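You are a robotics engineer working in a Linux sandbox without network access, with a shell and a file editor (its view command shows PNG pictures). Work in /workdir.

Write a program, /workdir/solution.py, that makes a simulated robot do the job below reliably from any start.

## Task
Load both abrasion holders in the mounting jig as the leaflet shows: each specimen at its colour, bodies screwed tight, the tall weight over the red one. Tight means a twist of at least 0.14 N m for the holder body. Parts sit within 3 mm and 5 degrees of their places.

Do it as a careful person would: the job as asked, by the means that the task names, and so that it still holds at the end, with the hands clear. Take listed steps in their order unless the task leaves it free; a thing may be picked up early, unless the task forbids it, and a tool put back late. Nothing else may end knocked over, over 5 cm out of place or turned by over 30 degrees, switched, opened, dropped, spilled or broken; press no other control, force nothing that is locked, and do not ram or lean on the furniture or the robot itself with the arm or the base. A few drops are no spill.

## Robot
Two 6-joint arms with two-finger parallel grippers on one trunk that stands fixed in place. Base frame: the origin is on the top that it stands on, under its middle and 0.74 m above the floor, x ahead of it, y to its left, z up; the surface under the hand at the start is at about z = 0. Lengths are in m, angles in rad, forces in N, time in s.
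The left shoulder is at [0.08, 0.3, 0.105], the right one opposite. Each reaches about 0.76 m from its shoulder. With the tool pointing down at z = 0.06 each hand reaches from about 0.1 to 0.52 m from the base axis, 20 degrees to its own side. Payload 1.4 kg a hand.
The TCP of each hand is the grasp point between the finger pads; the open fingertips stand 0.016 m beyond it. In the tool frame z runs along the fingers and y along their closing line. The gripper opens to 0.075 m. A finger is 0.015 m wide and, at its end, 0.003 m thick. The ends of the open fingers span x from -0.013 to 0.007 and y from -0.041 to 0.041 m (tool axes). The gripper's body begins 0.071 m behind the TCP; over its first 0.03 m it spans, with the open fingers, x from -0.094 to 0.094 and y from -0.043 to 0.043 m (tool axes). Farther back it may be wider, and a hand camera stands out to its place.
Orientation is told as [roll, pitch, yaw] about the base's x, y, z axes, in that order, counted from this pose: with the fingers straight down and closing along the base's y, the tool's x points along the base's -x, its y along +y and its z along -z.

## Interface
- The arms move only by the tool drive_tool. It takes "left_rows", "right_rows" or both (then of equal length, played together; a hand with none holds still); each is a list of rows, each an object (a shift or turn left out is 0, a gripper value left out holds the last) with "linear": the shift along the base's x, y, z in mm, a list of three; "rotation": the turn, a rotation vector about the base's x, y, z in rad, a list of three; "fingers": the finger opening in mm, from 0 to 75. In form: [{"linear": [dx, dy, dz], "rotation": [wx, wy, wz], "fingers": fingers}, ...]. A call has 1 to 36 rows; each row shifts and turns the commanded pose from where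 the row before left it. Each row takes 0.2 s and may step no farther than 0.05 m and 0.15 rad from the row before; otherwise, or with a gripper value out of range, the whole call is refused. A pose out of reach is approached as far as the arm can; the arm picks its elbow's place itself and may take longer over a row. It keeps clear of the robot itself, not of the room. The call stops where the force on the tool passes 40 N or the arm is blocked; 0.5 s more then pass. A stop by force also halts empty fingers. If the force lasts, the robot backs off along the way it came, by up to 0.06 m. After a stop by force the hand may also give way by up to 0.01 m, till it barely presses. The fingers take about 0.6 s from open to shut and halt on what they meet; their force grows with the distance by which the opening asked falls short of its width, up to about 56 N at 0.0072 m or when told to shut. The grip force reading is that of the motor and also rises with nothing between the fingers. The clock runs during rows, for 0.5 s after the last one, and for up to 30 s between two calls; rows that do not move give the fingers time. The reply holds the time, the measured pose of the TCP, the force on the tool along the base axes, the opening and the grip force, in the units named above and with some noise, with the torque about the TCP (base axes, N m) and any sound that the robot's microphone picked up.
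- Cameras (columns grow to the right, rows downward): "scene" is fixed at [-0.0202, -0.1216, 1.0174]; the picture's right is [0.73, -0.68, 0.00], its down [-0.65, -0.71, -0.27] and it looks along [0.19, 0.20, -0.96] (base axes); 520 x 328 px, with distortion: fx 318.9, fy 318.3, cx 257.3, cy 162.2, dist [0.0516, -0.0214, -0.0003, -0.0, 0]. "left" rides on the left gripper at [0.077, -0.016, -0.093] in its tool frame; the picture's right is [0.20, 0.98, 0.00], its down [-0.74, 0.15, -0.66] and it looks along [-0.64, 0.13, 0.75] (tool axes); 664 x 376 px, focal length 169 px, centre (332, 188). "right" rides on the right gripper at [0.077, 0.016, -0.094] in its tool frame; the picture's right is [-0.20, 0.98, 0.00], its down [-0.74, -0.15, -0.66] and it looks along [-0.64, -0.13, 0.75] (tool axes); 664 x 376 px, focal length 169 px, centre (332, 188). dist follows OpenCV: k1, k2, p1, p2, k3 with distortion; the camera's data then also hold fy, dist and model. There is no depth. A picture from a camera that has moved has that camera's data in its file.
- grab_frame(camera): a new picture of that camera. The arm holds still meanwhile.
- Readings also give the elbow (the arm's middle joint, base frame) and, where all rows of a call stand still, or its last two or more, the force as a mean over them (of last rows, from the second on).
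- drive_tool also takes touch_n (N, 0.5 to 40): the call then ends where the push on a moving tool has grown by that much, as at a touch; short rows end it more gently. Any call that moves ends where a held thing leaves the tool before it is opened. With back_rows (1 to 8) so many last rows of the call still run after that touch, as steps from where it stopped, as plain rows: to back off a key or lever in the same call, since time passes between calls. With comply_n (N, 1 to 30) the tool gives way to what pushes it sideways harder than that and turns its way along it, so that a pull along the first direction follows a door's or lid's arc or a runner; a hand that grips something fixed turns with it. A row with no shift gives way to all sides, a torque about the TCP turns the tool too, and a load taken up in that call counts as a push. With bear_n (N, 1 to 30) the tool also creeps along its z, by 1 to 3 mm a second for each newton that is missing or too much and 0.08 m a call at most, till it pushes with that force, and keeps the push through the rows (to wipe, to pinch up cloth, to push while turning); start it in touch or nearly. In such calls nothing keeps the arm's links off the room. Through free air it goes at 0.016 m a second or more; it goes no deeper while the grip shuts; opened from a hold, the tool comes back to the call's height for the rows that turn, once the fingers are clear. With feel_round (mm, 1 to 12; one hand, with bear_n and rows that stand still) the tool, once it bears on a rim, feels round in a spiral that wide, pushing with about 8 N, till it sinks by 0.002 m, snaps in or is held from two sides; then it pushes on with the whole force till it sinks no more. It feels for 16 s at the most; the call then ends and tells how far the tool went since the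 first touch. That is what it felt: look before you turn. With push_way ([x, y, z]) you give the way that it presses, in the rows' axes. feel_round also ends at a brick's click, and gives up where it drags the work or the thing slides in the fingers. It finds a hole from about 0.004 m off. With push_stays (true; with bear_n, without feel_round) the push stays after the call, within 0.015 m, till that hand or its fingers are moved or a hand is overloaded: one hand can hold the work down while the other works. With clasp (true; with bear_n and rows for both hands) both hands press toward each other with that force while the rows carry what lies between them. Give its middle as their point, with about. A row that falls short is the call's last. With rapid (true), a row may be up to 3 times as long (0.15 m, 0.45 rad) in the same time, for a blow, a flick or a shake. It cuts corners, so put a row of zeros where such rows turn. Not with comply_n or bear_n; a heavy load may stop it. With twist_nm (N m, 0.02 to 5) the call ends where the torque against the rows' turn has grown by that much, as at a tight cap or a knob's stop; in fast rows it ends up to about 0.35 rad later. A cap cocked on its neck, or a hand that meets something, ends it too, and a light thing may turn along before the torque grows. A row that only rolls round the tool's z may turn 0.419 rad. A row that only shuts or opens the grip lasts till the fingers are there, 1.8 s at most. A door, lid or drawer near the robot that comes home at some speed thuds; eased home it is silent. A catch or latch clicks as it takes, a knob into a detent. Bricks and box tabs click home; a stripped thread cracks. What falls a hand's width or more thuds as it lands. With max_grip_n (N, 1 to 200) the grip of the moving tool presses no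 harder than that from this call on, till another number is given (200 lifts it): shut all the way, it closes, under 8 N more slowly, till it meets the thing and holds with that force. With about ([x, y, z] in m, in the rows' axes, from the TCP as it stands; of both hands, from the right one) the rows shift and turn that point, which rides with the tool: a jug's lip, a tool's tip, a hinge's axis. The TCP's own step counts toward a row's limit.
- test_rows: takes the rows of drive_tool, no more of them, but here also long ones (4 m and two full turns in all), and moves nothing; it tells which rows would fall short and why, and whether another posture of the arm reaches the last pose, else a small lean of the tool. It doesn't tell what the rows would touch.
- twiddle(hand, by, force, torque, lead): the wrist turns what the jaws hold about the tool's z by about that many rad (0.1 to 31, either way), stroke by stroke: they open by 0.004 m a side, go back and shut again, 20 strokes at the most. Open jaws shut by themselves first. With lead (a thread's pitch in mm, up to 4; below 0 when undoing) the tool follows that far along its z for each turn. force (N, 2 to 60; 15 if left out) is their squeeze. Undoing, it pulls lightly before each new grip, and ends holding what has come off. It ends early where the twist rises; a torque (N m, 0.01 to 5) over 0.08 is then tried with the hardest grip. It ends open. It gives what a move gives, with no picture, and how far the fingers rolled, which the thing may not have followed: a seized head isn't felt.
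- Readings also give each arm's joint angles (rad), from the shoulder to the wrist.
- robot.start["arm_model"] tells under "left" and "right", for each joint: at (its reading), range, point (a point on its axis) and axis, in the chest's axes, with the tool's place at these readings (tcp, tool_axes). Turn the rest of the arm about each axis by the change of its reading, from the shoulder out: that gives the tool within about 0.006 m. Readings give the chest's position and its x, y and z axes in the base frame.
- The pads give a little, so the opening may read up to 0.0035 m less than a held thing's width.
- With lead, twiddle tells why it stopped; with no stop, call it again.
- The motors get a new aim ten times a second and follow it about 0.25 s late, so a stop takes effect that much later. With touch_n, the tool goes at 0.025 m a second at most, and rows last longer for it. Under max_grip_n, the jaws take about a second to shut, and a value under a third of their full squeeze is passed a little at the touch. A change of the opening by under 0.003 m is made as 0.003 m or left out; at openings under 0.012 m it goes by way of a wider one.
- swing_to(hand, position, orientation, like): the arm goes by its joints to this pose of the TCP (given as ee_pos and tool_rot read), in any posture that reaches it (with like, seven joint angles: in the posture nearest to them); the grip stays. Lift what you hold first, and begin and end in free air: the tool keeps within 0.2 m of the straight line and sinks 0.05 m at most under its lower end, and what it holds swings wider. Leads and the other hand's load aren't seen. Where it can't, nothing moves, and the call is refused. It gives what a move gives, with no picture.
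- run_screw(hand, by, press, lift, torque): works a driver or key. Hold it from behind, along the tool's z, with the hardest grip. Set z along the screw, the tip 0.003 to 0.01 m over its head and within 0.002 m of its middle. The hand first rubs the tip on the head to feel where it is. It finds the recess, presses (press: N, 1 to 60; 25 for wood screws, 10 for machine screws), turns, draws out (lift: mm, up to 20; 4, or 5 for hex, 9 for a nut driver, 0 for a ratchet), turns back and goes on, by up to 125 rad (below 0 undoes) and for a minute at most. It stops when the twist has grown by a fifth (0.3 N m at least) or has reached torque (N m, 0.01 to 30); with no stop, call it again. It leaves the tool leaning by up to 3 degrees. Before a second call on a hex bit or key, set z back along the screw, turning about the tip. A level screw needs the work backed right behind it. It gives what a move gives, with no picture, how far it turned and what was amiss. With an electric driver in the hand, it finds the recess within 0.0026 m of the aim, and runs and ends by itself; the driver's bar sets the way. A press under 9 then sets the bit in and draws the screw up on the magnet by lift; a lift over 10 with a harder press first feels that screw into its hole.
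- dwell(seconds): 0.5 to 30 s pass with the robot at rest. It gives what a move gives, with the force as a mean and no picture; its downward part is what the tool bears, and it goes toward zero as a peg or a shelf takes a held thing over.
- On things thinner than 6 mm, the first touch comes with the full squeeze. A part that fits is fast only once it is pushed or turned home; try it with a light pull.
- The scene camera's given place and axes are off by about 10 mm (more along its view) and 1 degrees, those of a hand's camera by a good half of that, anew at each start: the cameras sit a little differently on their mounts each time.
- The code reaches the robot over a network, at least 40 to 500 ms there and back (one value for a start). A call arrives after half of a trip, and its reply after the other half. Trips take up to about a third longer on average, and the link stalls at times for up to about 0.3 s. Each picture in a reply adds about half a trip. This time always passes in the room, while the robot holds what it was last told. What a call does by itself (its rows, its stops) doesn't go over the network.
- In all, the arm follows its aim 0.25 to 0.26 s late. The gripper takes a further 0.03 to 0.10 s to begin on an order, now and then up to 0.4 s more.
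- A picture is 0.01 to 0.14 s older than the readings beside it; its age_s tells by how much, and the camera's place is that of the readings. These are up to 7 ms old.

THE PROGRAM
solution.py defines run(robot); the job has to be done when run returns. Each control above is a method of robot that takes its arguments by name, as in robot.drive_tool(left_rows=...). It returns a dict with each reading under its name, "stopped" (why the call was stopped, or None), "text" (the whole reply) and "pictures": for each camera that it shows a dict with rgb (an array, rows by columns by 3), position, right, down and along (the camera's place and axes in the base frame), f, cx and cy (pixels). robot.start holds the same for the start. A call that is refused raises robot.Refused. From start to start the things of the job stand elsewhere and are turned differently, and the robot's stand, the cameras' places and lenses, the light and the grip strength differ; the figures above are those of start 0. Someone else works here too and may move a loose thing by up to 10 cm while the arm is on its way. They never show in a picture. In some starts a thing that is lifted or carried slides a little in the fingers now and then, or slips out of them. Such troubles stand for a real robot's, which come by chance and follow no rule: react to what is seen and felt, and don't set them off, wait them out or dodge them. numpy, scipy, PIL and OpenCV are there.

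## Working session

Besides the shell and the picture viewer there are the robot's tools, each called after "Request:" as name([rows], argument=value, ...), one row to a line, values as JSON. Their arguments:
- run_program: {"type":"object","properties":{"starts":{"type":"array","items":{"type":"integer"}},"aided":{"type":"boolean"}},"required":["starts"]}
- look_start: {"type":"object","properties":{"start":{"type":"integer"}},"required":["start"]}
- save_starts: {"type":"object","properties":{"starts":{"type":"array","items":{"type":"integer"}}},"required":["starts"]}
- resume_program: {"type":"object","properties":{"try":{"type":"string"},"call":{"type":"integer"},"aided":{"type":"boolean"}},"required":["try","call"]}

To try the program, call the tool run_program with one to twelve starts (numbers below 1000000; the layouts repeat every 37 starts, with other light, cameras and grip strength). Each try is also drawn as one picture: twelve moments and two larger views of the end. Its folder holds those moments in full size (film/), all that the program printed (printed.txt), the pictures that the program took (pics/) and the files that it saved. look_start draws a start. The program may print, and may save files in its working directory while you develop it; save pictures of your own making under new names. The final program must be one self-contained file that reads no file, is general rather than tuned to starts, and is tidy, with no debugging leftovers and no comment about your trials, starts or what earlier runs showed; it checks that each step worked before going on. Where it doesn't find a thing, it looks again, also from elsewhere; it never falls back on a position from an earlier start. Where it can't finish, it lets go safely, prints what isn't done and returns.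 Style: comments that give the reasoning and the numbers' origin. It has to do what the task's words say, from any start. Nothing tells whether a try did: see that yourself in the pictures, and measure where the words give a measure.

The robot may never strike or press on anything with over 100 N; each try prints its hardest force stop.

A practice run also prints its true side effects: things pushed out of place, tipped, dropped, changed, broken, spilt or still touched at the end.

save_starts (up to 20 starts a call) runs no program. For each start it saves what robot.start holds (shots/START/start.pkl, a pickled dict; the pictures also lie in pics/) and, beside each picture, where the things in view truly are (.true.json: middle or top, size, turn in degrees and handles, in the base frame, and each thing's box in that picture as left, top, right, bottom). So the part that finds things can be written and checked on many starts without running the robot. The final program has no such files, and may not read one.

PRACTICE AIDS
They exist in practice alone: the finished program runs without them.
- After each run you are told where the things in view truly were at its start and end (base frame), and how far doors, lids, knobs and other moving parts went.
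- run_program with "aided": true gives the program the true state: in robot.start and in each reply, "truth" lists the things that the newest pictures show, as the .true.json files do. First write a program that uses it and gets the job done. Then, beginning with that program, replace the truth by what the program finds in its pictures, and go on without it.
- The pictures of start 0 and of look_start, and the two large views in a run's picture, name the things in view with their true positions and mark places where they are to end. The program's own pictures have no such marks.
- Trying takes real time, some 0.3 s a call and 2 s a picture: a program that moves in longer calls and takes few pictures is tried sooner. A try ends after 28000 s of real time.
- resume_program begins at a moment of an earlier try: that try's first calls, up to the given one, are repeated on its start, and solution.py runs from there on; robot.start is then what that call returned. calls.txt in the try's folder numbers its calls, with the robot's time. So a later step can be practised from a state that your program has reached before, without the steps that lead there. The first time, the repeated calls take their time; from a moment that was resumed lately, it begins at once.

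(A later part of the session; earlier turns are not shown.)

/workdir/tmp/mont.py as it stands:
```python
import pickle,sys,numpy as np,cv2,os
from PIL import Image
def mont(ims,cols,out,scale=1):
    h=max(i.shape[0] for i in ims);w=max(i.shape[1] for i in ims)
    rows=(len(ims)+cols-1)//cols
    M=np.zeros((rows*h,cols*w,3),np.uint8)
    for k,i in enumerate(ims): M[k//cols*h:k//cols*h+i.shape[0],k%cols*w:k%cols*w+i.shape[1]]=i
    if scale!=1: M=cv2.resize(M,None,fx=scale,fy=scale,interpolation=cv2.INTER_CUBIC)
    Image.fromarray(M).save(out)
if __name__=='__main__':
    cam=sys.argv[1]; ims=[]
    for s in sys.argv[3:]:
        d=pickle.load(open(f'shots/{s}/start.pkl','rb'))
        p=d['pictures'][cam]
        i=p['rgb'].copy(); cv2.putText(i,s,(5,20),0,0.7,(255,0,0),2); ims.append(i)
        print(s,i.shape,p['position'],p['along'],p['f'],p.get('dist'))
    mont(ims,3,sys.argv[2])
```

View /workdir/tmp/a.png

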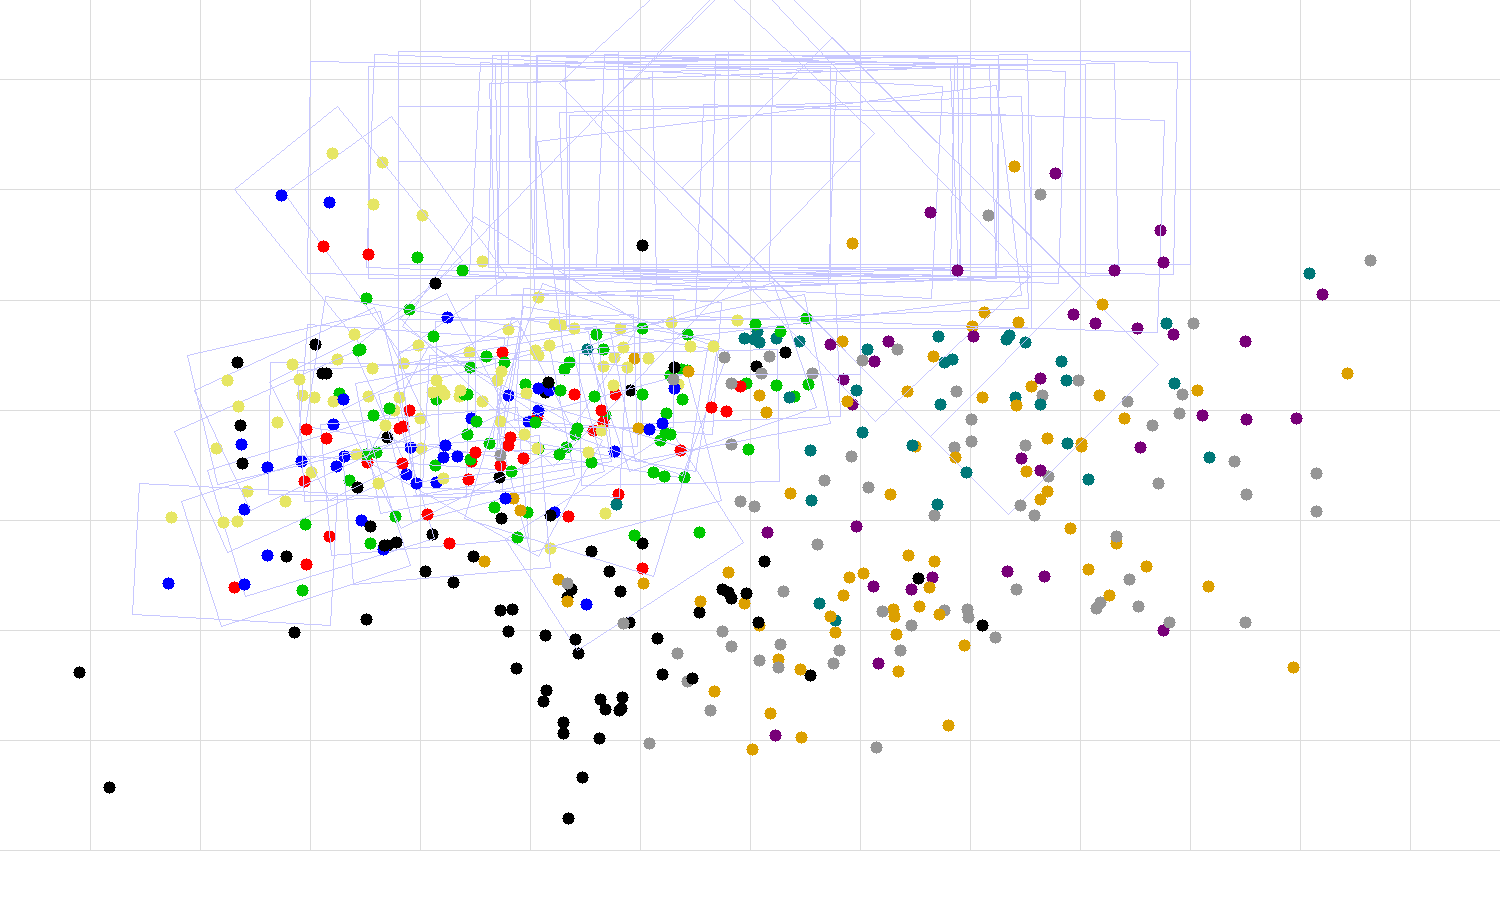

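```bash
cd /workdir; mkdir -p dev; cat > dev/base.py <<'E'
import numpy as np, pickle, cv2
from scipy.spatial.transform import Rotation as Rot
R0=np.diag([-1.,1,-1])
def toolR(rpy): return Rot.from_euler('xyz',rpy).as_matrix()@R0
class Dev:
    def __init__(s,robot):
        s.r=robot; s.last=robot.start; s.log=[]
    def pose(s,h): return np.array(s.last[h+'_ee_pos']),toolR(s.last[h+'_tool_rot'])
    def call(s,name,**k):
        r=getattr(s.r,name)(**k)
        if 'left_ee_pos' in r: s.last=r
        s.log.append((name,k,r)); return r
    def goto(s,h,p,rpy,fingers=None,step=0.04,**k):
        p0,Ra=s.pose(h); d=np.array(p)-p0
        w=Rot.from_matrix(toolR(rpy)@Ra.T).as_rotvec()
        n=int(max(1,np.ceil(np.linalg.norm(d)/step),np.ceil(np.linalg.norm(w)/0.14)))
        row={'linear':list(d/n*1000),'rotation':list(w/n)}
        if fingers is not None: row['fingers']=fingers
        r=s.call('drive_tool',**{h+'_rows':[row]*n},**k)
        print(h,'to',np.round(p,4),rpy,'->',r[h+'_ee_pos'],r[h+'_tool_rot'],r['stopped'],r[h+'_wrist_force'],list(r.get('pictures',{})))
        return r
    def save(s): pickle.dump((s.r.start,s.log),open('log.pkl','wb'))
E
cat dev/base.py > solution.py; cat >> solution.py <<'E'
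def run(robot):
    d=Dev(robot)
    r=d.goto('left',[0.36,0.29,0.25],[0,0,0]); print(r['text'])
    for y in (0.24,0.12,0.0):
      for z,x in ((0.2,0.47),(0.1,0.43)):
        d.goto('left',[x,y,z],[0,-0.45,0])
        r=d.call('grab_frame',camera='left')
    print(r['text'],r.keys())
    r=d.call('test_rows',left_rows=[{'linear':[0,-600,0]}]); print(r)
    d.goto('left',[0.36,0.1,0.2],[0,0,0])
    d.call('grab_frame',camera='left')
    d.save()
E
```

```text
(no output)
```

Request:
run_program(starts=[0], aided=true)

```text
start 0: the program ran to its end; ended at 14 s after 16 calls; force stops 0; side effects: none; picture: runs/004_start0/film.png
truly, at the start (base frame, m): blue specimen disc middle [0.353, 0.408, 0.021], turned -91.0 degrees; foam disc middle [0.413, 0.407, 0.022], turned -91.0 degrees; holder insert middle [0.186, -0.195, 0.01], turned 155.0 degrees; holder spindle middle [0.35, 0.286, 0.058], turned -91.0 degrees; low loading weight middle [0.38, -0.102, 0.01], turned -99.0 degrees; holder ring middle [0.145, 0.185, 0.008], turned -128.0 degrees; red specimen disc middle [0.352, 0.348, 0.021], turned -91.0 degrees; foam disc middle [0.412, 0.347, 0.022], turned -91.0 degrees; holder insert middle [0.144, 0.032, 0.01], turned 72.0 degrees; holder spindle middle [0.41, 0.285, 0.058], turned -91.0 degrees; tall loading weight middle [0.294, -0.097, 0.016], turned -47.0 degrees; holder body middle [0.17, -0.076, 0.024], turned -55.0 degrees; holder body middle [0.369, 0.017, 0.024], turned 97.0 degrees; specimen board middle [0.382, 0.347, 0.017], turned -91.0 degrees; leaflet middle [0.579, 0.11, 0.133], turned -90.0 degrees
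truly, at the end (base frame, m): holder ring middle [0.172, 0.38, 0.008], turned -178.0 degrees; blue specimen disc middle [0.353, 0.408, 0.021], turned -91.0 degrees; foam disc middle [0.413, 0.407, 0.022], turned -91.0 degrees; holder insert middle [0.186, -0.195, 0.01], turned 155.0 degrees; holder spindle middle [0.35, 0.286, 0.058], turned -91.0 degrees; low loading weight middle [0.38, -0.102, 0.01], turned -99.0 degrees; holder ring middle [0.145, 0.185, 0.008], turned -128.0 degrees; red specimen disc middle [0.352, 0.348, 0.021], turned -91.0 degrees; foam disc middle [0.412, 0.347, 0.022], turned -91.0 degrees; holder insert middle [0.144, 0.032, 0.01], turned 72.0 degrees; holder spindle middle [0.41, 0.285, 0.058], turned -91.0 degrees; tall loading weight middle [0.294, -0.097, 0.016], turned -47.0 degrees; holder body middle [0.17, -0.076, 0.024], turned -55.0 degrees; holder body middle [0.369, 0.017, 0.024], turned 97.0 degrees; leaflet middle [0.579, 0.11, 0.133], turned -90.0 degrees; specimen board middle [0.382, 0.347, 0.017], turned -91.0 degrees
ure reaches the last pose from here)', 'left hand would fall short': 'row 1 (row 1: joint 4 at its end (1 is at the shoulder); short by 0.529 m and 0.0 rad; no clear posture reaches the last pose from here)', 'truth': [{'name': 'blue specimen disc', 'centre': [0.353, 0.408, 0.021], 'size': [0.038, 0.038, 0.002], 'yaw': -91.0, 'tilt': 0, 'foot_top_z': [0.02, 0.022]}, {'name': 'foam disc', 'centre': [0.413, 0.407, 0.022], 'size': [0.038, 0.038, 0.003], 'yaw': -91.0, 'tilt': 0, 'foot_top_z': [0.02, 0.023]}, {'name': 'holder insert', 'centre': [0.186, -0.195, 0.01], 'size': [0.038, 0.038, 0.02], 'yaw': 155.0, 'tilt': 0, 'foot_top_z': [0.0, 0.02]}, {'name': 'holder spindle', 'centre': [0.35, 0.286, 0.058], 'size':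 [0.018, 0.018, 0.095], 'yaw': -91.0, 'tilt': 0, 'foot_top_z': [0.01, 0.105]}, {'name': 'low loading weight', 'centre': [0.38, -0.102, 0.01], 'size': [0.054, 0.051, 0.02], 'yaw': -99.0, 'tilt': 0, 'foot_top_z': [0.0, 0.02]}, {'name': 'holder ring', 'centre': [0.145, 0.185, 0.008], 'size': [0.05, 0.058, 0.016], 'yaw': -128.0, 'tilt': 0, 'foot_top_z': [0.0, 0.016]}, {'name': 'red specimen disc', 'centre': [0.352, 0.348, 0.021], 'size': [0.038, 0.038, 0.002], 'yaw': -91.0, 'tilt': 0, 'foot_top_z': [0.02, 0.022]}, {'name': 'foam disc', 'centre': [0.412, 0.347, 0.022], 'size': [0.038, 0.038, 0.003], 'yaw': -91.0, 'tilt': 0, 'foot_top_z': [0.02, 0.023]}, {'name': 'holder insert', 'centre': [0.144, 0.032, 0.01], 'size': [0.038, 0.038, 0.02], 'yaw': 72.0, 'tilt': 0, 'foot_top_z': [0.0, 0.02]}, {'name': 'holder spindle', 'centre': [0.41, 0.285, 0.058], 'size': [0.018, 0.018, 0.095], 'yaw': -91.0, 'tilt': 0, 'foot_top_z': [0.01, 0.105]}, {'name': 'tall loading weight', 'centre': [0.294, -0.097, 0.016], 'size': [0.054, 0.051, 0.031], 'yaw': -47.0, 'tilt': 0, 'foot_top_z': [0.0, 0.031]}, {'name': 'holder body', 'centre': [0.17, -0.076, 0.024], 'size': [0.055, 0.055, 0.048], 'yaw': -55.0, 'tilt': 0, 'foot_top_z': [0.0, 0.048]}, {'name': 'holder body', 'centre': [0.369, 0.017, 0.024], 'size': [0.055, 0.055, 0.048], 'yaw': 97.0, 'tilt': 0, 'foot_top_z': [0.0, 0.048]}, {'name': 'leaflet', 'centre': [0.579, 0.11, 0.133], 'size': [0.42, 0.193, 0.265], 'yaw': -90.0, 'tilt': 0, 'foot_top_z': [0.0, 0.265]}, {'name': 'specimen board', 'centre': [0.382, 0.347, 0.017], 'size': [0.18, 0.12, 0.034], 'yaw': -91.0, 'tilt': 0, 'foot_top_z': [0.0, 0.034]}], 'pictures': {}}
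left to [0.36 0.1  0.2 ] [0, 0, 0] -> [0.3855, 0.063, 0.1514] [0.033, -0.164, 0.005] None [4.5, -3.3, 1.4] []
```

```bash
cd /workdir/runs/004_start0; ls -R . | head -60; cut -c1-400 printed.txt; cat calls.txt | cut -c1-200
```

```text
.:
calls.txt
film
film.png
log.pkl
pics
printed.txt
solution.py

./film:
00_0s.png
01_0s.png
02_6s.png
03_6s.png
04_6s.png
05_6s.png
06_12s.png
07_12s.png
08_12s.png
09_12s.png
10_14s.png
11_14s.png

./pics:
000_left.json
000_left.png
000_right.json
000_right.png
000_scene.json
000_scene.png
003_left.json
003_left.png
005_left.json
005_left.png
008_left.json
008_left.png
010_left.json
010_left.png
012_left.json
012_left.png
015_left.json
015_left.png
018_left.json
018_left.png
left to [0.36 0.29 0.25] [0, 0, 0] -> [0.3885, 0.2931, 0.1464] [-0.01, 0.026, 0.0] None [1.1, -0.6, -2.7] []
clock: 1.1
left_ee_pos: [0.3885, 0.2931, 0.1464]
left_tool_rot: [-0.01, 0.026, 0.0]
left_wrist_force: [1.1, -0.6, -2.7]
left_ft_torque: [-0.01, -0.04, -0.05]
left_gripper_width: 0.0751
left_finger_force: 0.1
left_joint angles: [0.014, 0.429, 0.0, 1.222, 1.517, 1.56, 0.014]
left_elbow: [0.19, 0.298, 0.345]
left hand out of reach, approached as far as the arm can: row 2 (row 2: joint 4 at its end (1 is at the shoulder); short by 0.029 m and 0.0 rad)
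right_ee_pos: [0.3983, -0.2943, 0.1229]
right_tool_rot: [0.01, 0.018, -0.007]
right_wrist_force: [-0.3, -0.5, -0.2]
right_ft_torque: [-0.01, -0.02, 0.01]
right_gripper_width: 0.0751
right_finger_force: 0.0
right_joint angles: [0.009, 0.45, 0.0, 1.283, 1.426, 1.56, 0.016]
right_elbow: [0.1949, -0.299, 0.343]
left joints allow a turn about the tool's z of: [2.094, -2.094]
chest position: [0.0001, -0.0003, 0.105]
chest axes: [[1.0, 0.0, 0.0], [0.0, 1.0, 0.0], [0.0, 0.0, 1.0]]
left to [0.47 0.24 0.2 ] [0, -0.45, 0] -> [0.4626, 0.2411, 0.1951] [0.0, -0.407, -0.014] None [1.9, 0.0, -2.1] []
left to [0.43 0.24 0.1 ] [0, -0.45, 0] -> [0.4261, 0.2407, 0.1037] [0.012, -0.442, 0.004] None [6.3, -1.1, 0.9] []
left to [0.47 0.12 0.2 ] [0, -0.45, 0] -> [0.4842, 0.1124, 0.2206] [-0.051, -0.569, 0.016] None [-5.8, 4.5, -4.4] []
left to [0.43 0.12 0.1 ] [0, -0.45, 0] -> [0.4184, 0.1284, 0.0802] [0.063, -0.347, -0.016] None [6.4, -2.8, 0.1] []
left to [0.47 0.   0.2 ] [0, -0.45, 0] -> [0.4779, 0.0133, 0.1987] [-0.094, -0.553, 0.044] None [-4.2, 3.5, -2.3] []
left to [0.43 0.   0.1 ] [0, -0.45, 0] -> [0.4172, 0.0114, 0.0791] [0.077, -0.356, -0.026] None [9.1, -6.9, 2.4] []
taken dict_keys(['stopped', 'text', 'taken', 'truth', 'pictures'])
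{'stopped': None, 'text': 'left hand would fall short: row 1 (row 1: joint 4 at its end (1 is at the shoulder); short by 0.529 m and 0.0 rad; no clear posture reaches the last pose from here)', 'left hand would fall short': 'row 1 (row 1: joint 4 at its end (1 is at the shoulder); short by 0.529 m and 0.0 rad; no clear posture reaches the last pose from here)', 'truth': [{'name': 'blue specimen di
left to [0.36 0.1  0.2 ] [0, 0, 0] -> [0.3855, 0.063, 0.1514] [0.033, -0.164, 0.005] None [4.5, -3.3, 1.4] []
1 1.1 s drive_tool
2 2.6 s drive_tool
3 2.8 s grab_frame
4 4.2 s drive_tool
5 4.4 s grab_frame
6 6.3 s drive_tool
7 6.5 s grab_frame
8 8.1 s drive_tool
9 8.3 s grab_frame
10 10.2 s drive_tool
11 10.3 s grab_frame
12 12.0 s drive_tool
13 12.3 s grab_frame
14 12.5 s test_rows
15 14.1 s drive_tool
16 14.2 s grab_frame
```

View /workdir/runs/004_start0/film.png

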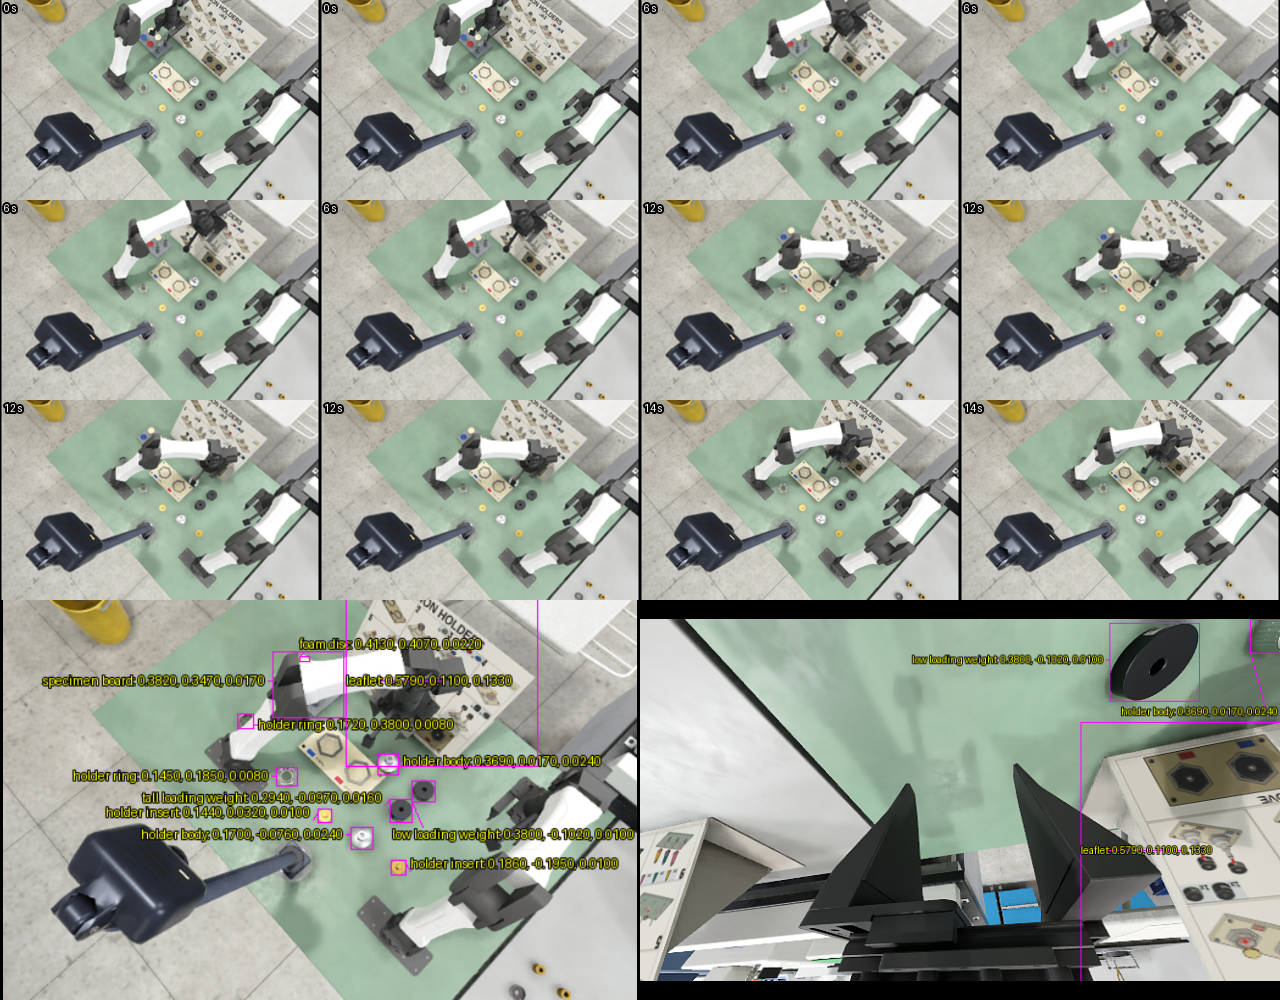

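```bash
cd /workdir; cat > tmp/show.py <<'E'
import sys,numpy as np,cv2
from PIL import Image
sys.path.insert(0,'tmp')
from mont import mont
# usage: show.py out cols scale files...
ims=[]
for f in sys.argv[4:]:
    i=np.array(Image.open(f).convert('RGB'))
    if i.shape[1]==664: i=i[::-1,::-1].copy()
    cv2.putText(i,f.split('/')[-1][:-4],(5,15),0,0.5,(255,0,0),1)
    ims.append(i)
mont(ims,int(sys.argv[2]),sys.argv[1],float(sys.argv[3]))
E
python3 tmp/show.py tmp/a.png 2 1.4 runs/004_start0/pics/0{03,05,08,10,12,15}_left.png
```

```text
(no output)
```

View /workdir/tmp/a.png

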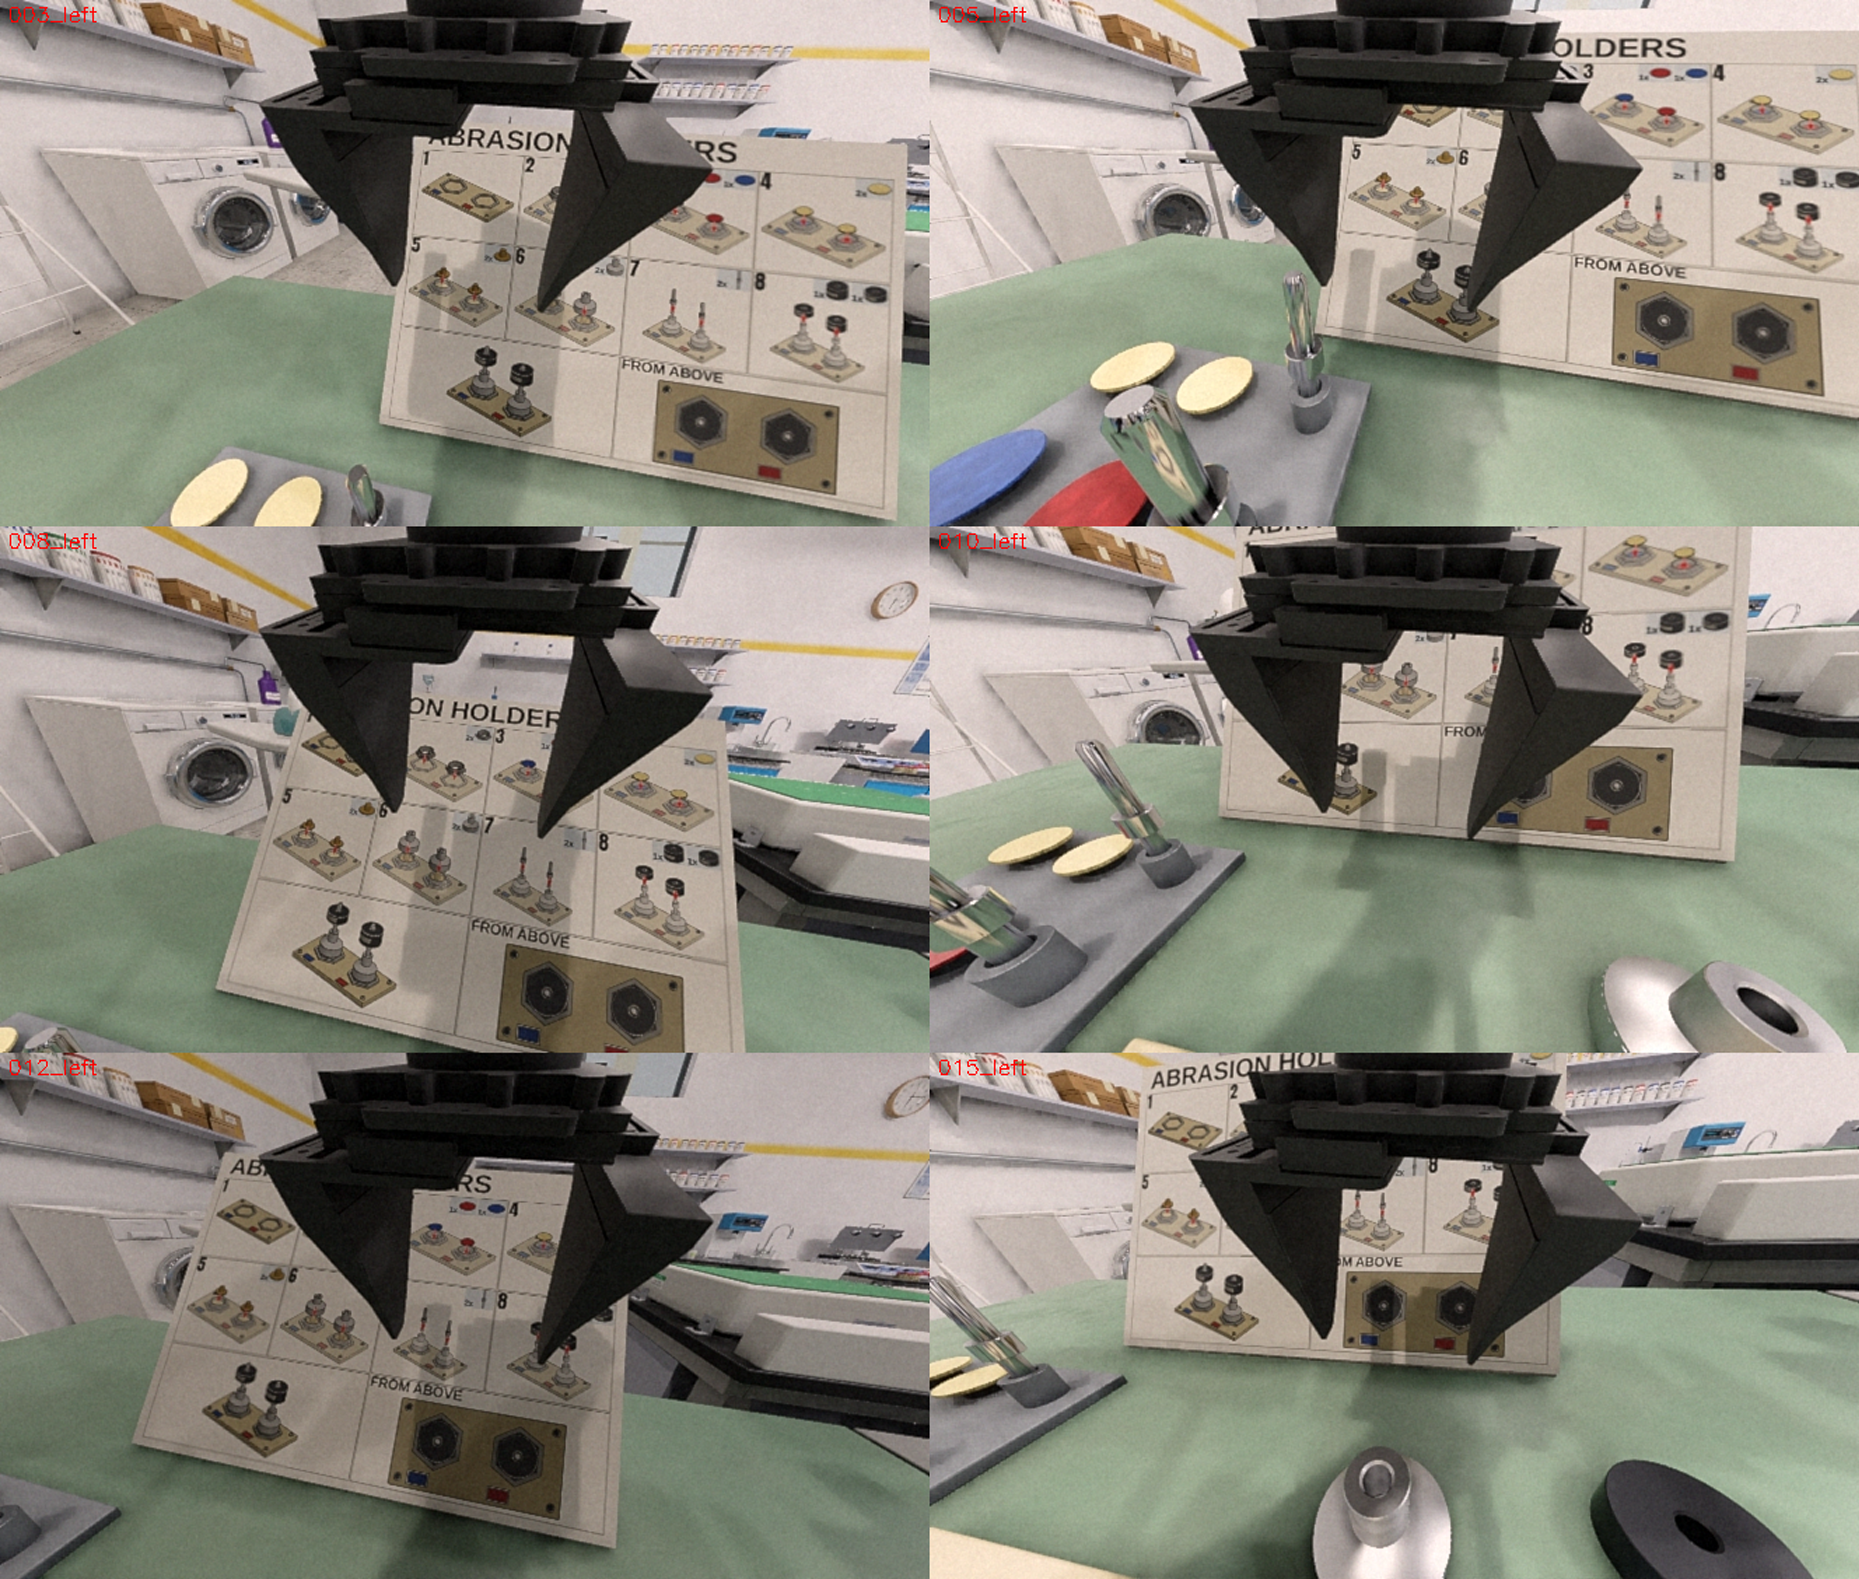

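```bash
cd /workdir; cat > dev/kin.py <<'E'
import numpy as np, pickle, cv2
from scipy.spatial.transform import Rotation as Rot
R0=np.diag([-1.,1,-1])
def toolR(rpy): return Rot.from_euler('xyz',rpy).as_matrix()@R0
def rodr(w): return cv2.Rodrigues(np.asarray(w,float))[0]
def logR(R): return Rot.from_matrix(R).as_rotvec()
J6=[0,1,3,4,5,6]
class Kin:
    def __init__(s,m):
        s.at=np.array(m['at'])[J6]; s.lim=np.array(m['range'])[J6]
        s.pt=np.array(m['point'])[J6]+[0,0,0.105]; s.ax=np.array(m['axis'])[J6]; s.ax/=np.linalg.norm(s.ax,axis=1)[:,None]
        s.tcp=np.array(m['tcp'])+[0,0,0.105]
        u,_,vt=np.linalg.svd(np.array(m['tool_axes']).T); s.R=u@vt
    def fk(s,q,jac=False):
        R=np.eye(3);t=np.zeros(3);P=[];A=[]
        for i in range(6):
            P.append(R@s.pt[i]+t);A.append(R@s.ax[i])
            Ri=rodr(s.ax[i]*(q[i]-s.at[i])); t=t+R@(s.pt[i]-Ri@s.pt[i]); R=R@Ri
        p=R@s.tcp+t; Rt=R@s.R
        if not jac: return p,Rt
        A=np.array(A);P=np.array(P)
        return p,Rt,np.vstack([np.cross(A,p-P).T,A.T])
    def ik(s,p,R,q):
        q=np.array(q,float)
        for _ in range(50):
            pp,RR,J=s.fk(q,True); e=np.r_[p-pp,logR(R@RR.T)]
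            if np.abs(e).max()<1e-7: break
            d=np.linalg.solve(J.T@J+1e-7*np.eye(6),J.T@e); q+=d*min(1,0.3/np.abs(d).max())
        return q
E
cat > tmp/t.py <<'E'
import sys; sys.path.insert(0,'dev')
from kin import *
np.set_printoptions(precision=4,suppress=True,linewidth=200)
st,log=pickle.load(open('runs/004_start0/log.pkl','rb'))
K=Kin(st['arm_model']['left'])
for n,k,r in log:
    if 'left_ee_pos' in r:
        q=np.array(r['left_joint angles'])[J6]; p,R=K.fk(q)
        print(q,(p-r['left_ee_pos'])*1000,logR(R@toolR(r['left_tool_rot']).T))
        last=r
    elif r['pictures']:
        P=r['pictures']['left']; R=toolR(last['left_tool_rot'])
        print('   cam',R.T@(P['position']-last['left_ee_pos']),R.T@P['right'],R.T@P['down'],R.T@P['along'],P['age_s'])
print(log[0][2].keys())
for s in (0,1,3,4,5,6,7,8,9,10):
    d=pickle.load(open(f'shots/{s}/start.pkl','rb'))
    for h in('left','right'):
        K=Kin(d['arm_model'][h]); P=d['pictures'][h]; R=K.R
        print(s,h,K.at,K.tcp,K.pt[0],R.T@(P['position']-K.tcp),R.T@P['along'],P['f'],P['cx'],P['cy'],P.get('dist'))
E
python3 tmp/t.py
```

```text
[0.014 0.429 1.222 1.517 1.56  0.014] [-0.0522 -0.0842 -0.1014] [-0.0004  0.0005  0.    ]
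[0.154 0.365 1.117 1.257 1.625 0.129] [ 0.0587 -0.1876 -0.1592] [-0.0009  0.0009 -0.0001]
   cam [ 0.075  -0.0164 -0.0924] [ 0.2059  0.9785 -0.0013] [-0.7297  0.1527 -0.6665] [-0.652   0.1382  0.7456] 0.079
[0.182 0.147 1.768 0.794 1.662 0.168] [ 0.0099 -0.1112 -0.0137] [ 0.0006  0.0006 -0.0005]
   cam [ 0.0718 -0.0177 -0.0921] [0.2064 0.9784 0.0111] [-0.7121  0.158  -0.6841] [-0.6711  0.1333  0.7294] 0.083
[0.45  0.511 0.84  1.251 1.77  0.396] [ 0.5008  0.5196 -0.3285] [ 0.0014 -0.0009  0.0006]
   cam [ 0.0811 -0.0142 -0.0959] [ 0.2008  0.9794 -0.0242] [-0.757   0.1394 -0.6384] [-0.6219  0.1465  0.7694] 0.1
[0.487 0.377 1.548 0.934 1.782 0.452] [-0.1818  0.0945 -0.488 ] [0.0001 0.0013 0.0002]
   cam [ 0.074  -0.0181 -0.0934] [0.2101 0.9776 0.0141] [-0.7223  0.165  -0.6716] [-0.6588  0.1309  0.7407] 0.08
[0.639 0.843 0.346 1.449 1.831 0.588] [0.0116 0.106  0.2675] [-0.0003 -0.0016 -0.001 ]
   cam [ 0.0783 -0.0162 -0.0911] [ 0.2     0.9798 -0.0063] [-0.7432  0.1476 -0.6526] [-0.6385  0.1351  0.7577] 0.101
[0.724 0.677 1.089 1.147 1.855 0.677] [-0.2337 -0.1089  0.2579] [-0.0012  0.0008 -0.0022]
   cam [ 0.0764 -0.0161 -0.094 ] [ 0.2022  0.9793 -0.0004] [-0.7353  0.1515 -0.6607] [-0.6469  0.134   0.7507] 0.091
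[0.618 0.6   0.916 1.51  1.693 0.618] [-0.1626 -0.4548  0.2273] [-0.0007 -0.001  -0.0007]
   cam [ 0.078  -0.016  -0.0945] [ 0.201   0.9796 -0.0014] [-0.7419  0.1513 -0.6533] [-0.6396  0.1324  0.7571] 0.085
dict_keys(['stopped', 'text', 'clock', 'left_ee_pos', 'left_tool_rot', 'left_wrist_force', 'left_ft_torque', 'left_gripper_width', 'left_finger_force', 'left_joint angles', 'left_elbow', 'left hand out of reach, approached as far as the arm can', 'right_ee_pos', 'right_tool_rot', 'right_wrist_force', 'right_ft_torque', 'right_gripper_width', 'right_finger_force', 'right_joint angles', 'right_elbow', "left joints allow a turn about the tool's z of", 'chest position', 'chest axes', 'truth', 'pictures'])
0 left [0.0103 0.4412 1.3095 1.402  1.5601 0.0131] [0.3978 0.2942 0.1192] [0.06   0.3    0.0641] [ 0.0774 -0.016  -0.0939] [-0.6428  0.1343  0.7542] 169.1 332.0 188.0 None
0 right [0.0082 0.4505 1.2832 1.4258 1.56   0.015 ] [ 0.3981 -0.2948  0.1227] [ 0.06   -0.3     0.0641] [ 0.0766  0.0157 -0.0937] [-0.6427 -0.1319  0.7546] 169.1 332.0 188.0 None
1 left [0.0115 0.4161 1.3277 1.382  1.561  0.0119] [0.3982 0.294  0.1225] [0.06   0.3    0.0641] [ 0.0774 -0.016  -0.094 ] [-0.6441  0.1342  0.7532] 169.1 332.0 188.0 None
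1 right [0.0096 0.4534 1.2832 1.424  1.56   0.0124] [ 0.3986 -0.2944  0.1217] [ 0.06   -0.3     0.0641] [ 0.0768  0.0168 -0.0937] [-0.644  -0.1323  0.7535] 169.1 332.0 188.0 None
3 left [0.0089 0.4405 1.3289 1.3847 1.5572 0.0134] [0.3975 0.2941 0.1146] [0.06   0.3    0.0641] [ 0.0776 -0.0158 -0.0942] [-0.6443  0.133   0.7531] 169.1 332.0 188.0 None
3 right [0.0092 0.451  1.2839 1.4238 1.5582 0.015 ] [ 0.3984 -0.2941  0.1223] [ 0.06   -0.3     0.0641] [ 0.0785  0.0167 -0.0937] [-0.6444 -0.1331  0.753 ] 169.1 332.0 188.0 None
4 left [0.0108 0.4375 1.3319 1.3788 1.5601 0.0122] [0.3982 0.294  0.1146] [0.06   0.3    0.0641] [ 0.0773 -0.0158 -0.0942] [-0.644   0.1332  0.7534] 169.1 332.0 188.0 None
4 right [0.0103 0.4508 1.2851 1.4254 1.5621 0.0138] [ 0.3978 -0.2945  0.1222] [ 0.06   -0.3     0.0641] [ 0.0763  0.0167 -0.0937] [-0.6439 -0.1335  0.7534] 169.1 332.0 188.0 None
5 left [0.0089 0.44   1.332  1.3821 1.5593 0.0129] [0.3974 0.2945 0.114 ] [0.06   0.3    0.0641] [ 0.0773 -0.0162 -0.0939] [-0.6415  0.1335  0.7555] 169.1 332.0 188.0 None
5 right [0.0087 0.4533 1.2847 1.4263 1.5612 0.015 ] [ 0.3977 -0.2948  0.1215] [ 0.06   -0.3     0.0641] [ 0.077   0.0153 -0.0936] [-0.6418 -0.1329  0.7552] 169.1 332.0 188.0 None
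6 left [0.0091 0.4398 1.3675 1.3453 1.5579 0.0161] [0.398  0.2941 0.1051] [0.06   0.3    0.0641] [ 0.0774 -0.0158 -0.0943] [-0.6432  0.1322  0.7542] 169.1 332.0 188.0 None
6 right [0.0072 0.4491 1.2849 1.4256 1.5617 0.0127] [ 0.3978 -0.2955  0.1228] [ 0.06   -0.3     0.0641] [ 0.0766  0.0171 -0.0935] [-0.6429 -0.1342  0.7541] 169.1 332.0 188.0 None
7 left [0.0113 0.4388 1.3313 1.3826 1.5581 0.0122] [0.3974 0.2935 0.1146] [0.06   0.3    0.0641] [ 0.0778 -0.016  -0.094 ] [-0.6428  0.1336  0.7543] 169.1 332.0 188.0 None
7 right [0.008  0.4522 1.283  1.4272 1.5589 0.015 ] [ 0.3979 -0.2946  0.1223] [ 0.06   -0.3     0.0641] [ 0.0783  0.0165 -0.0938] [-0.643  -0.133   0.7541] 169.1 332.0 188.0 None
8 left [0.0094 0.4395 1.3303 1.3783 1.5586 0.015 ] [0.3988 0.2941 0.1143] [0.06   0.3    0.0641] [ 0.0776 -0.0162 -0.0943] [-0.6433  0.1339  0.7538] 169.1 332.0 188.0 None
8 right [0.0077 0.4512 1.2863 1.423  1.5609 0.0134] [ 0.3981 -0.2952  0.1217] [ 0.06   -0.3     0.0641] [ 0.0776  0.0149 -0.0939] [-0.6433 -0.1327  0.754 ] 169.1 332.0 188.0 None
9 left [0.0098 0.4416 1.3076 1.4066 1.5589 0.0133] [0.3972 0.2942 0.1197] [0.06   0.3    0.0641] [ 0.0775 -0.0158 -0.0941] [-0.6434  0.132   0.7541] 169.1 332.0 188.0 None
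9 right [0.0084 0.4609 1.2552 1.4493 1.5621 0.0138] [ 0.3988 -0.2951  0.1262] [ 0.06   -0.3     0.0641] [ 0.0781  0.017  -0.0937] [-0.643  -0.1345  0.754 ] 169.1 332.0 188.0 None
10 left [0.0084 0.4405 1.3289 1.3811 1.5575 0.0124] [0.3984 0.2944 0.1144] [0.06   0.3    0.0641] [ 0.0775 -0.0158 -0.0942] [-0.6429  0.1306  0.7548] 169.1 332.0 188.0 None
10 right [0.0094 0.452  1.2828 1.424  1.5617 0.0124] [ 0.3986 -0.2948  0.1222] [ 0.06   -0.3     0.0641] [ 0.0774  0.0172 -0.0937] [-0.6432 -0.1358  0.7536] 169.1 332.0 188.0 None
```

```bash
cd /workdir; cat dev/kin.py > solution.py; cat >> solution.py <<'E'
np.set_printoptions(precision=4,suppress=True,linewidth=200)
def run(robot):
    h='right'
    K=Kin(robot.start['arm_model'][h]); log=[]
    def rd(r,tag):
        q=np.array(r[h+'_joint angles'])[J6]; q=K.ik(np.array(r[h+'_ee_pos']),toolR(r[h+'_tool_rot']),q)
        _,_,J=K.fk(q,True); tau=J.T@np.r_[r[h+'_wrist_force'],r[h+'_ft_torque']]
        print(tag,r['clock'],r['stopped'],'q-cmd',(q-st['qc'])*1000//1,'tau',np.round(tau,2),np.round(r[h+'_wrist_force'],1))
        log.append((tag,st['qc'].copy(),q,r)); return q
    p=np.array([0.33,-0.33,0.12]); rpy=[0,-0.3,0]
    st={'qc':K.ik(p,toolR(rpy),K.at)}
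    r=robot.swing_to(hand=h,position=list(p),orientation=rpy); print(r['text']); rd(r,'swing')
    for i in range(3): rd(robot.dwell(seconds=0.5),'dwell')
    def move(q,n=1,still=0):
        rows=[]
        for k in range(n):
            pa,Ra=K.fk(st['qc']+(q-st['qc'])*k/n); pb,Rb=K.fk(st['qc']+(q-st['qc'])*(k+1)/n)
            rows.append({'linear':list((pb-pa)*1000),'rotation':list(logR(Rb@Ra.T))})
        rows+=[{'linear':[0,0,0]}]*still
        st['qc']=q.copy()
        return robot.drive_tool(**{h+'_rows':rows})
    q0=st['qc'].copy()
    for j in range(6):
        for d in (0.1,0.105,0.11,0.1,0.08,0.06,0.04,0.0,-0.05,-0.055,0):
            q=q0.copy(); q[j]+=d
            rd(move(q,2),f'j{j} {d}')
            if d in(0.1,-0.05): rd(robot.dwell(seconds=1),'   dwell')
    pickle.dump((robot.start,log),open('log.pkl','wb'))
E
```

```text
(no output)
```

Request:
run_program(starts=[0])

```text
start 0: the program ran to its end; ended at 109 s after 88 calls; force stops 0; side effects: none; picture: runs/005_start0/film.png
truly, at the start (base frame, m): blue specimen disc middle [0.353, 0.408, 0.021], turned -91.0 degrees; foam disc middle [0.413, 0.407, 0.022], turned -91.0 degrees; holder insert middle [0.186, -0.195, 0.01], turned 155.0 degrees; holder spindle middle [0.35, 0.286, 0.058], turned -91.0 degrees; low loading weight middle [0.38, -0.102, 0.01], turned -99.0 degrees; holder ring middle [0.145, 0.185, 0.008], turned -128.0 degrees; red specimen disc middle [0.352, 0.348, 0.021], turned -91.0 degrees; foam disc middle [0.412, 0.347, 0.022], turned -91.0 degrees; holder insert middle [0.144, 0.032, 0.01], turned 72.0 degrees; holder spindle middle [0.41, 0.285, 0.058], turned -91.0 degrees; tall loading weight middle [0.294, -0.097, 0.016],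 turned -47.0 degrees; holder body middle [0.17, -0.076, 0.024], turned -55.0 degrees; holder body middle [0.369, 0.017, 0.024], turned 97.0 degrees; specimen board middle [0.382, 0.347, 0.017], turned -91.0 degrees; leaflet middle [0.579, 0.11, 0.133], turned -90.0 degrees
truly, at the end (base frame, m): holder ring middle [0.172, 0.38, 0.008], turned -178.0 degrees; blue specimen disc middle [0.353, 0.408, 0.021], turned -91.0 degrees; foam disc middle [0.413, 0.407, 0.022], turned -91.0 degrees; holder insert middle [0.186, -0.195, 0.01], turned 155.0 degrees; holder spindle middle [0.35, 0.286, 0.058], turned -91.0 degrees; low loading weight middle [0.38, -0.102, 0.01], turned -99.0 degrees; holder ring middle [0.145, 0.185, 0.008], turned -128.0 degrees; red specimen disc middle [0.352, 0.348, 0.021], turned -91.0 degrees; foam disc middle [0.412, 0.347, 0.022], turned -91.0 degrees; holder insert middle [0.144, 0.032, 0.01], turned 72.0 degrees; holder spindle middle [0.41, 0.285, 0.058], turned -91.0 degrees; tall loading weight middle [0.294, -0.097, 0.016], turned -47.0 degrees; holder body middle [0.17, -0.076, 0.024], turned -55.0 degrees; holder body middle [0.369, 0.017, 0.024], turned 97.0 degrees; specimen board middle [0.382, 0.347, 0.017], turned -91.0 degrees; leaflet middle [0.579, 0.11, 0.133], turned -90.0 degrees
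 1.9]
j4 0.08 83.1 None q-cmd [ -3.  -2.  -8. -10.   7.   3.] tau [-0.03 -0.24 -0.29 -0.09  0.08 -0.01] [ 0.1 -0.1  0.8]
j4 0.06 84.4 None q-cmd [ -2.  -2.  -8. -10.   9.   3.] tau [ 0.03 -0.5  -0.7  -0.27  0.05  0.03] [0.6 0.2 1.7]
j4 0.04 85.5 None q-cmd [  0.  -2.  -7. -10.  13.   3.] tau [ 0.09 -0.44 -0.79 -0.38 -0.04  0.08] [1.2 0.4 1.6]
j4 0.0 86.8 None q-cmd [  0.  -2.  -8. -10.  15.   4.] tau [-0.24 -0.17 -0.58 -0.45  0.21 -0.03] [ 1.4 -0.9  0.5]
j4 -0.05 87.9 None q-cmd [ -2.   0. -10.  -7.  14.   4.] tau [ 0.23 -0.22 -0.05  0.05 -0.08  0.07] [-0.6  1.1  0.4]
   dwell 89.6 None q-cmd [-1. -1. -8. -8.  9.  4.] tau [ 0.13 -0.31 -0.29 -0.06 -0.06  0.04] [-0.1  0.6  0.9]
j4 -0.055 90.7 None q-cmd [-1. -1. -8. -8. 14.  4.] tau [-0.02 -0.23 -0.21 -0.09  0.07  0.02] [-0.1  0.1  0.5]
j4 0 91.8 None q-cmd [ -2.   0.  -9.  -7. -20.   1.] tau [-0.21 -0.24 -0.39 -0.16  0.03  0.03] [ 0.4 -0.7  0.9]
j5 0.1 92.9 None q-cmd [ -3.  -2.  -8.  -7. -12. -24.] tau [ 0.4  -0.07 -0.09 -0.14 -0.26 -0.03] [ 0.2  1.1 -0.2]
   dwell 94.7 None q-cmd [ -3.   0.  -9.  -6. -12. -13.] tau [ 0.06 -0.17 -0.02  0.03 -0.05 -0.09] [-0.6 -0.1  0.2]
j5 0.105 95.8 None q-cmd [ -2.   0.  -9.  -6. -12. -18.] tau [-0.02 -0.06  0.15  0.1  -0.01 -0.05] [-0.8 -0.2 -0.2]
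j5 0.11 96.8 None q-cmd [ -3.   0.  -8.  -7. -10. -19.] tau [ 0.15 -0.57 -1.32 -0.7  -0.13 -0.03] [2.6 0.1 2.4]
j5 0.1 98.0 None q-cmd [ -1.   0.  -8.  -6. -10. -12.] tau [-0.06 -0.26 -0.38 -0.2  -0.02 -0.07] [ 0.3 -0.5  0.7]
   dwell 99.7 None q-cmd [ -1.   0.  -7.  -7. -10. -12.] tau [ 0.07 -0.27 -0.08  0.12 -0.08 -0.04] [-0.8  0.1  0.8]
j5 0.08 100.8 None q-cmd [  0.   0.  -7.  -7. -10.   8.] tau [-0.09 -0.2  -0.09  0.04 -0.01  0.02] [-0.5 -0.2  0.5]
j5 0.06 101.8 None q-cmd [-1. -1. -7. -7. -9. 13.] tau [ 0.04 -0.3  -0.77 -0.48 -0.07  0.11] [1.7 0.3 1.1]
j5 0.04 103.0 None q-cmd [-2. -2. -6. -7. -9. 11.] tau [-0.06 -0.46 -0.77 -0.34 -0.05  0.1 ] [1.  0.  1.7]
j5 0.0 104.0 None q-cmd [  0.  -2.  -5.  -9. -10.  13.] tau [ 0.17 -0.05  0.3   0.24 -0.2   0.13] [-1.2  1.  -0.2]
j5 -0.05 105.2 None q-cmd [-2. -1. -6. -8. -9. 13.] tau [ 0.18  0.    0.04 -0.04 -0.19  0.12] [ 0.   0.9 -0.3]
   dwell 106.8 None q-cmd [ -2.   1.  -7.  -6. -10.   8.] tau [ 0.09 -0.05 -0.05 -0.08 -0.13  0.12] [ 0.1  0.6 -0.1]
j5 -0.055 108.0 None q-cmd [ -2.   1.  -7.  -6. -10.  13.] tau [ 0.03 -0.42 -0.03  0.27 -0.1   0.07] [-1.6  0.4  1.2]
j5 0 109.0 None q-cmd [  0.   0.  -7.  -6.  -8. -18.] tau [-0.06 -0.2   0.06  0.18  0.05 -0.09] [-1.1 -0.4  0.5]
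```

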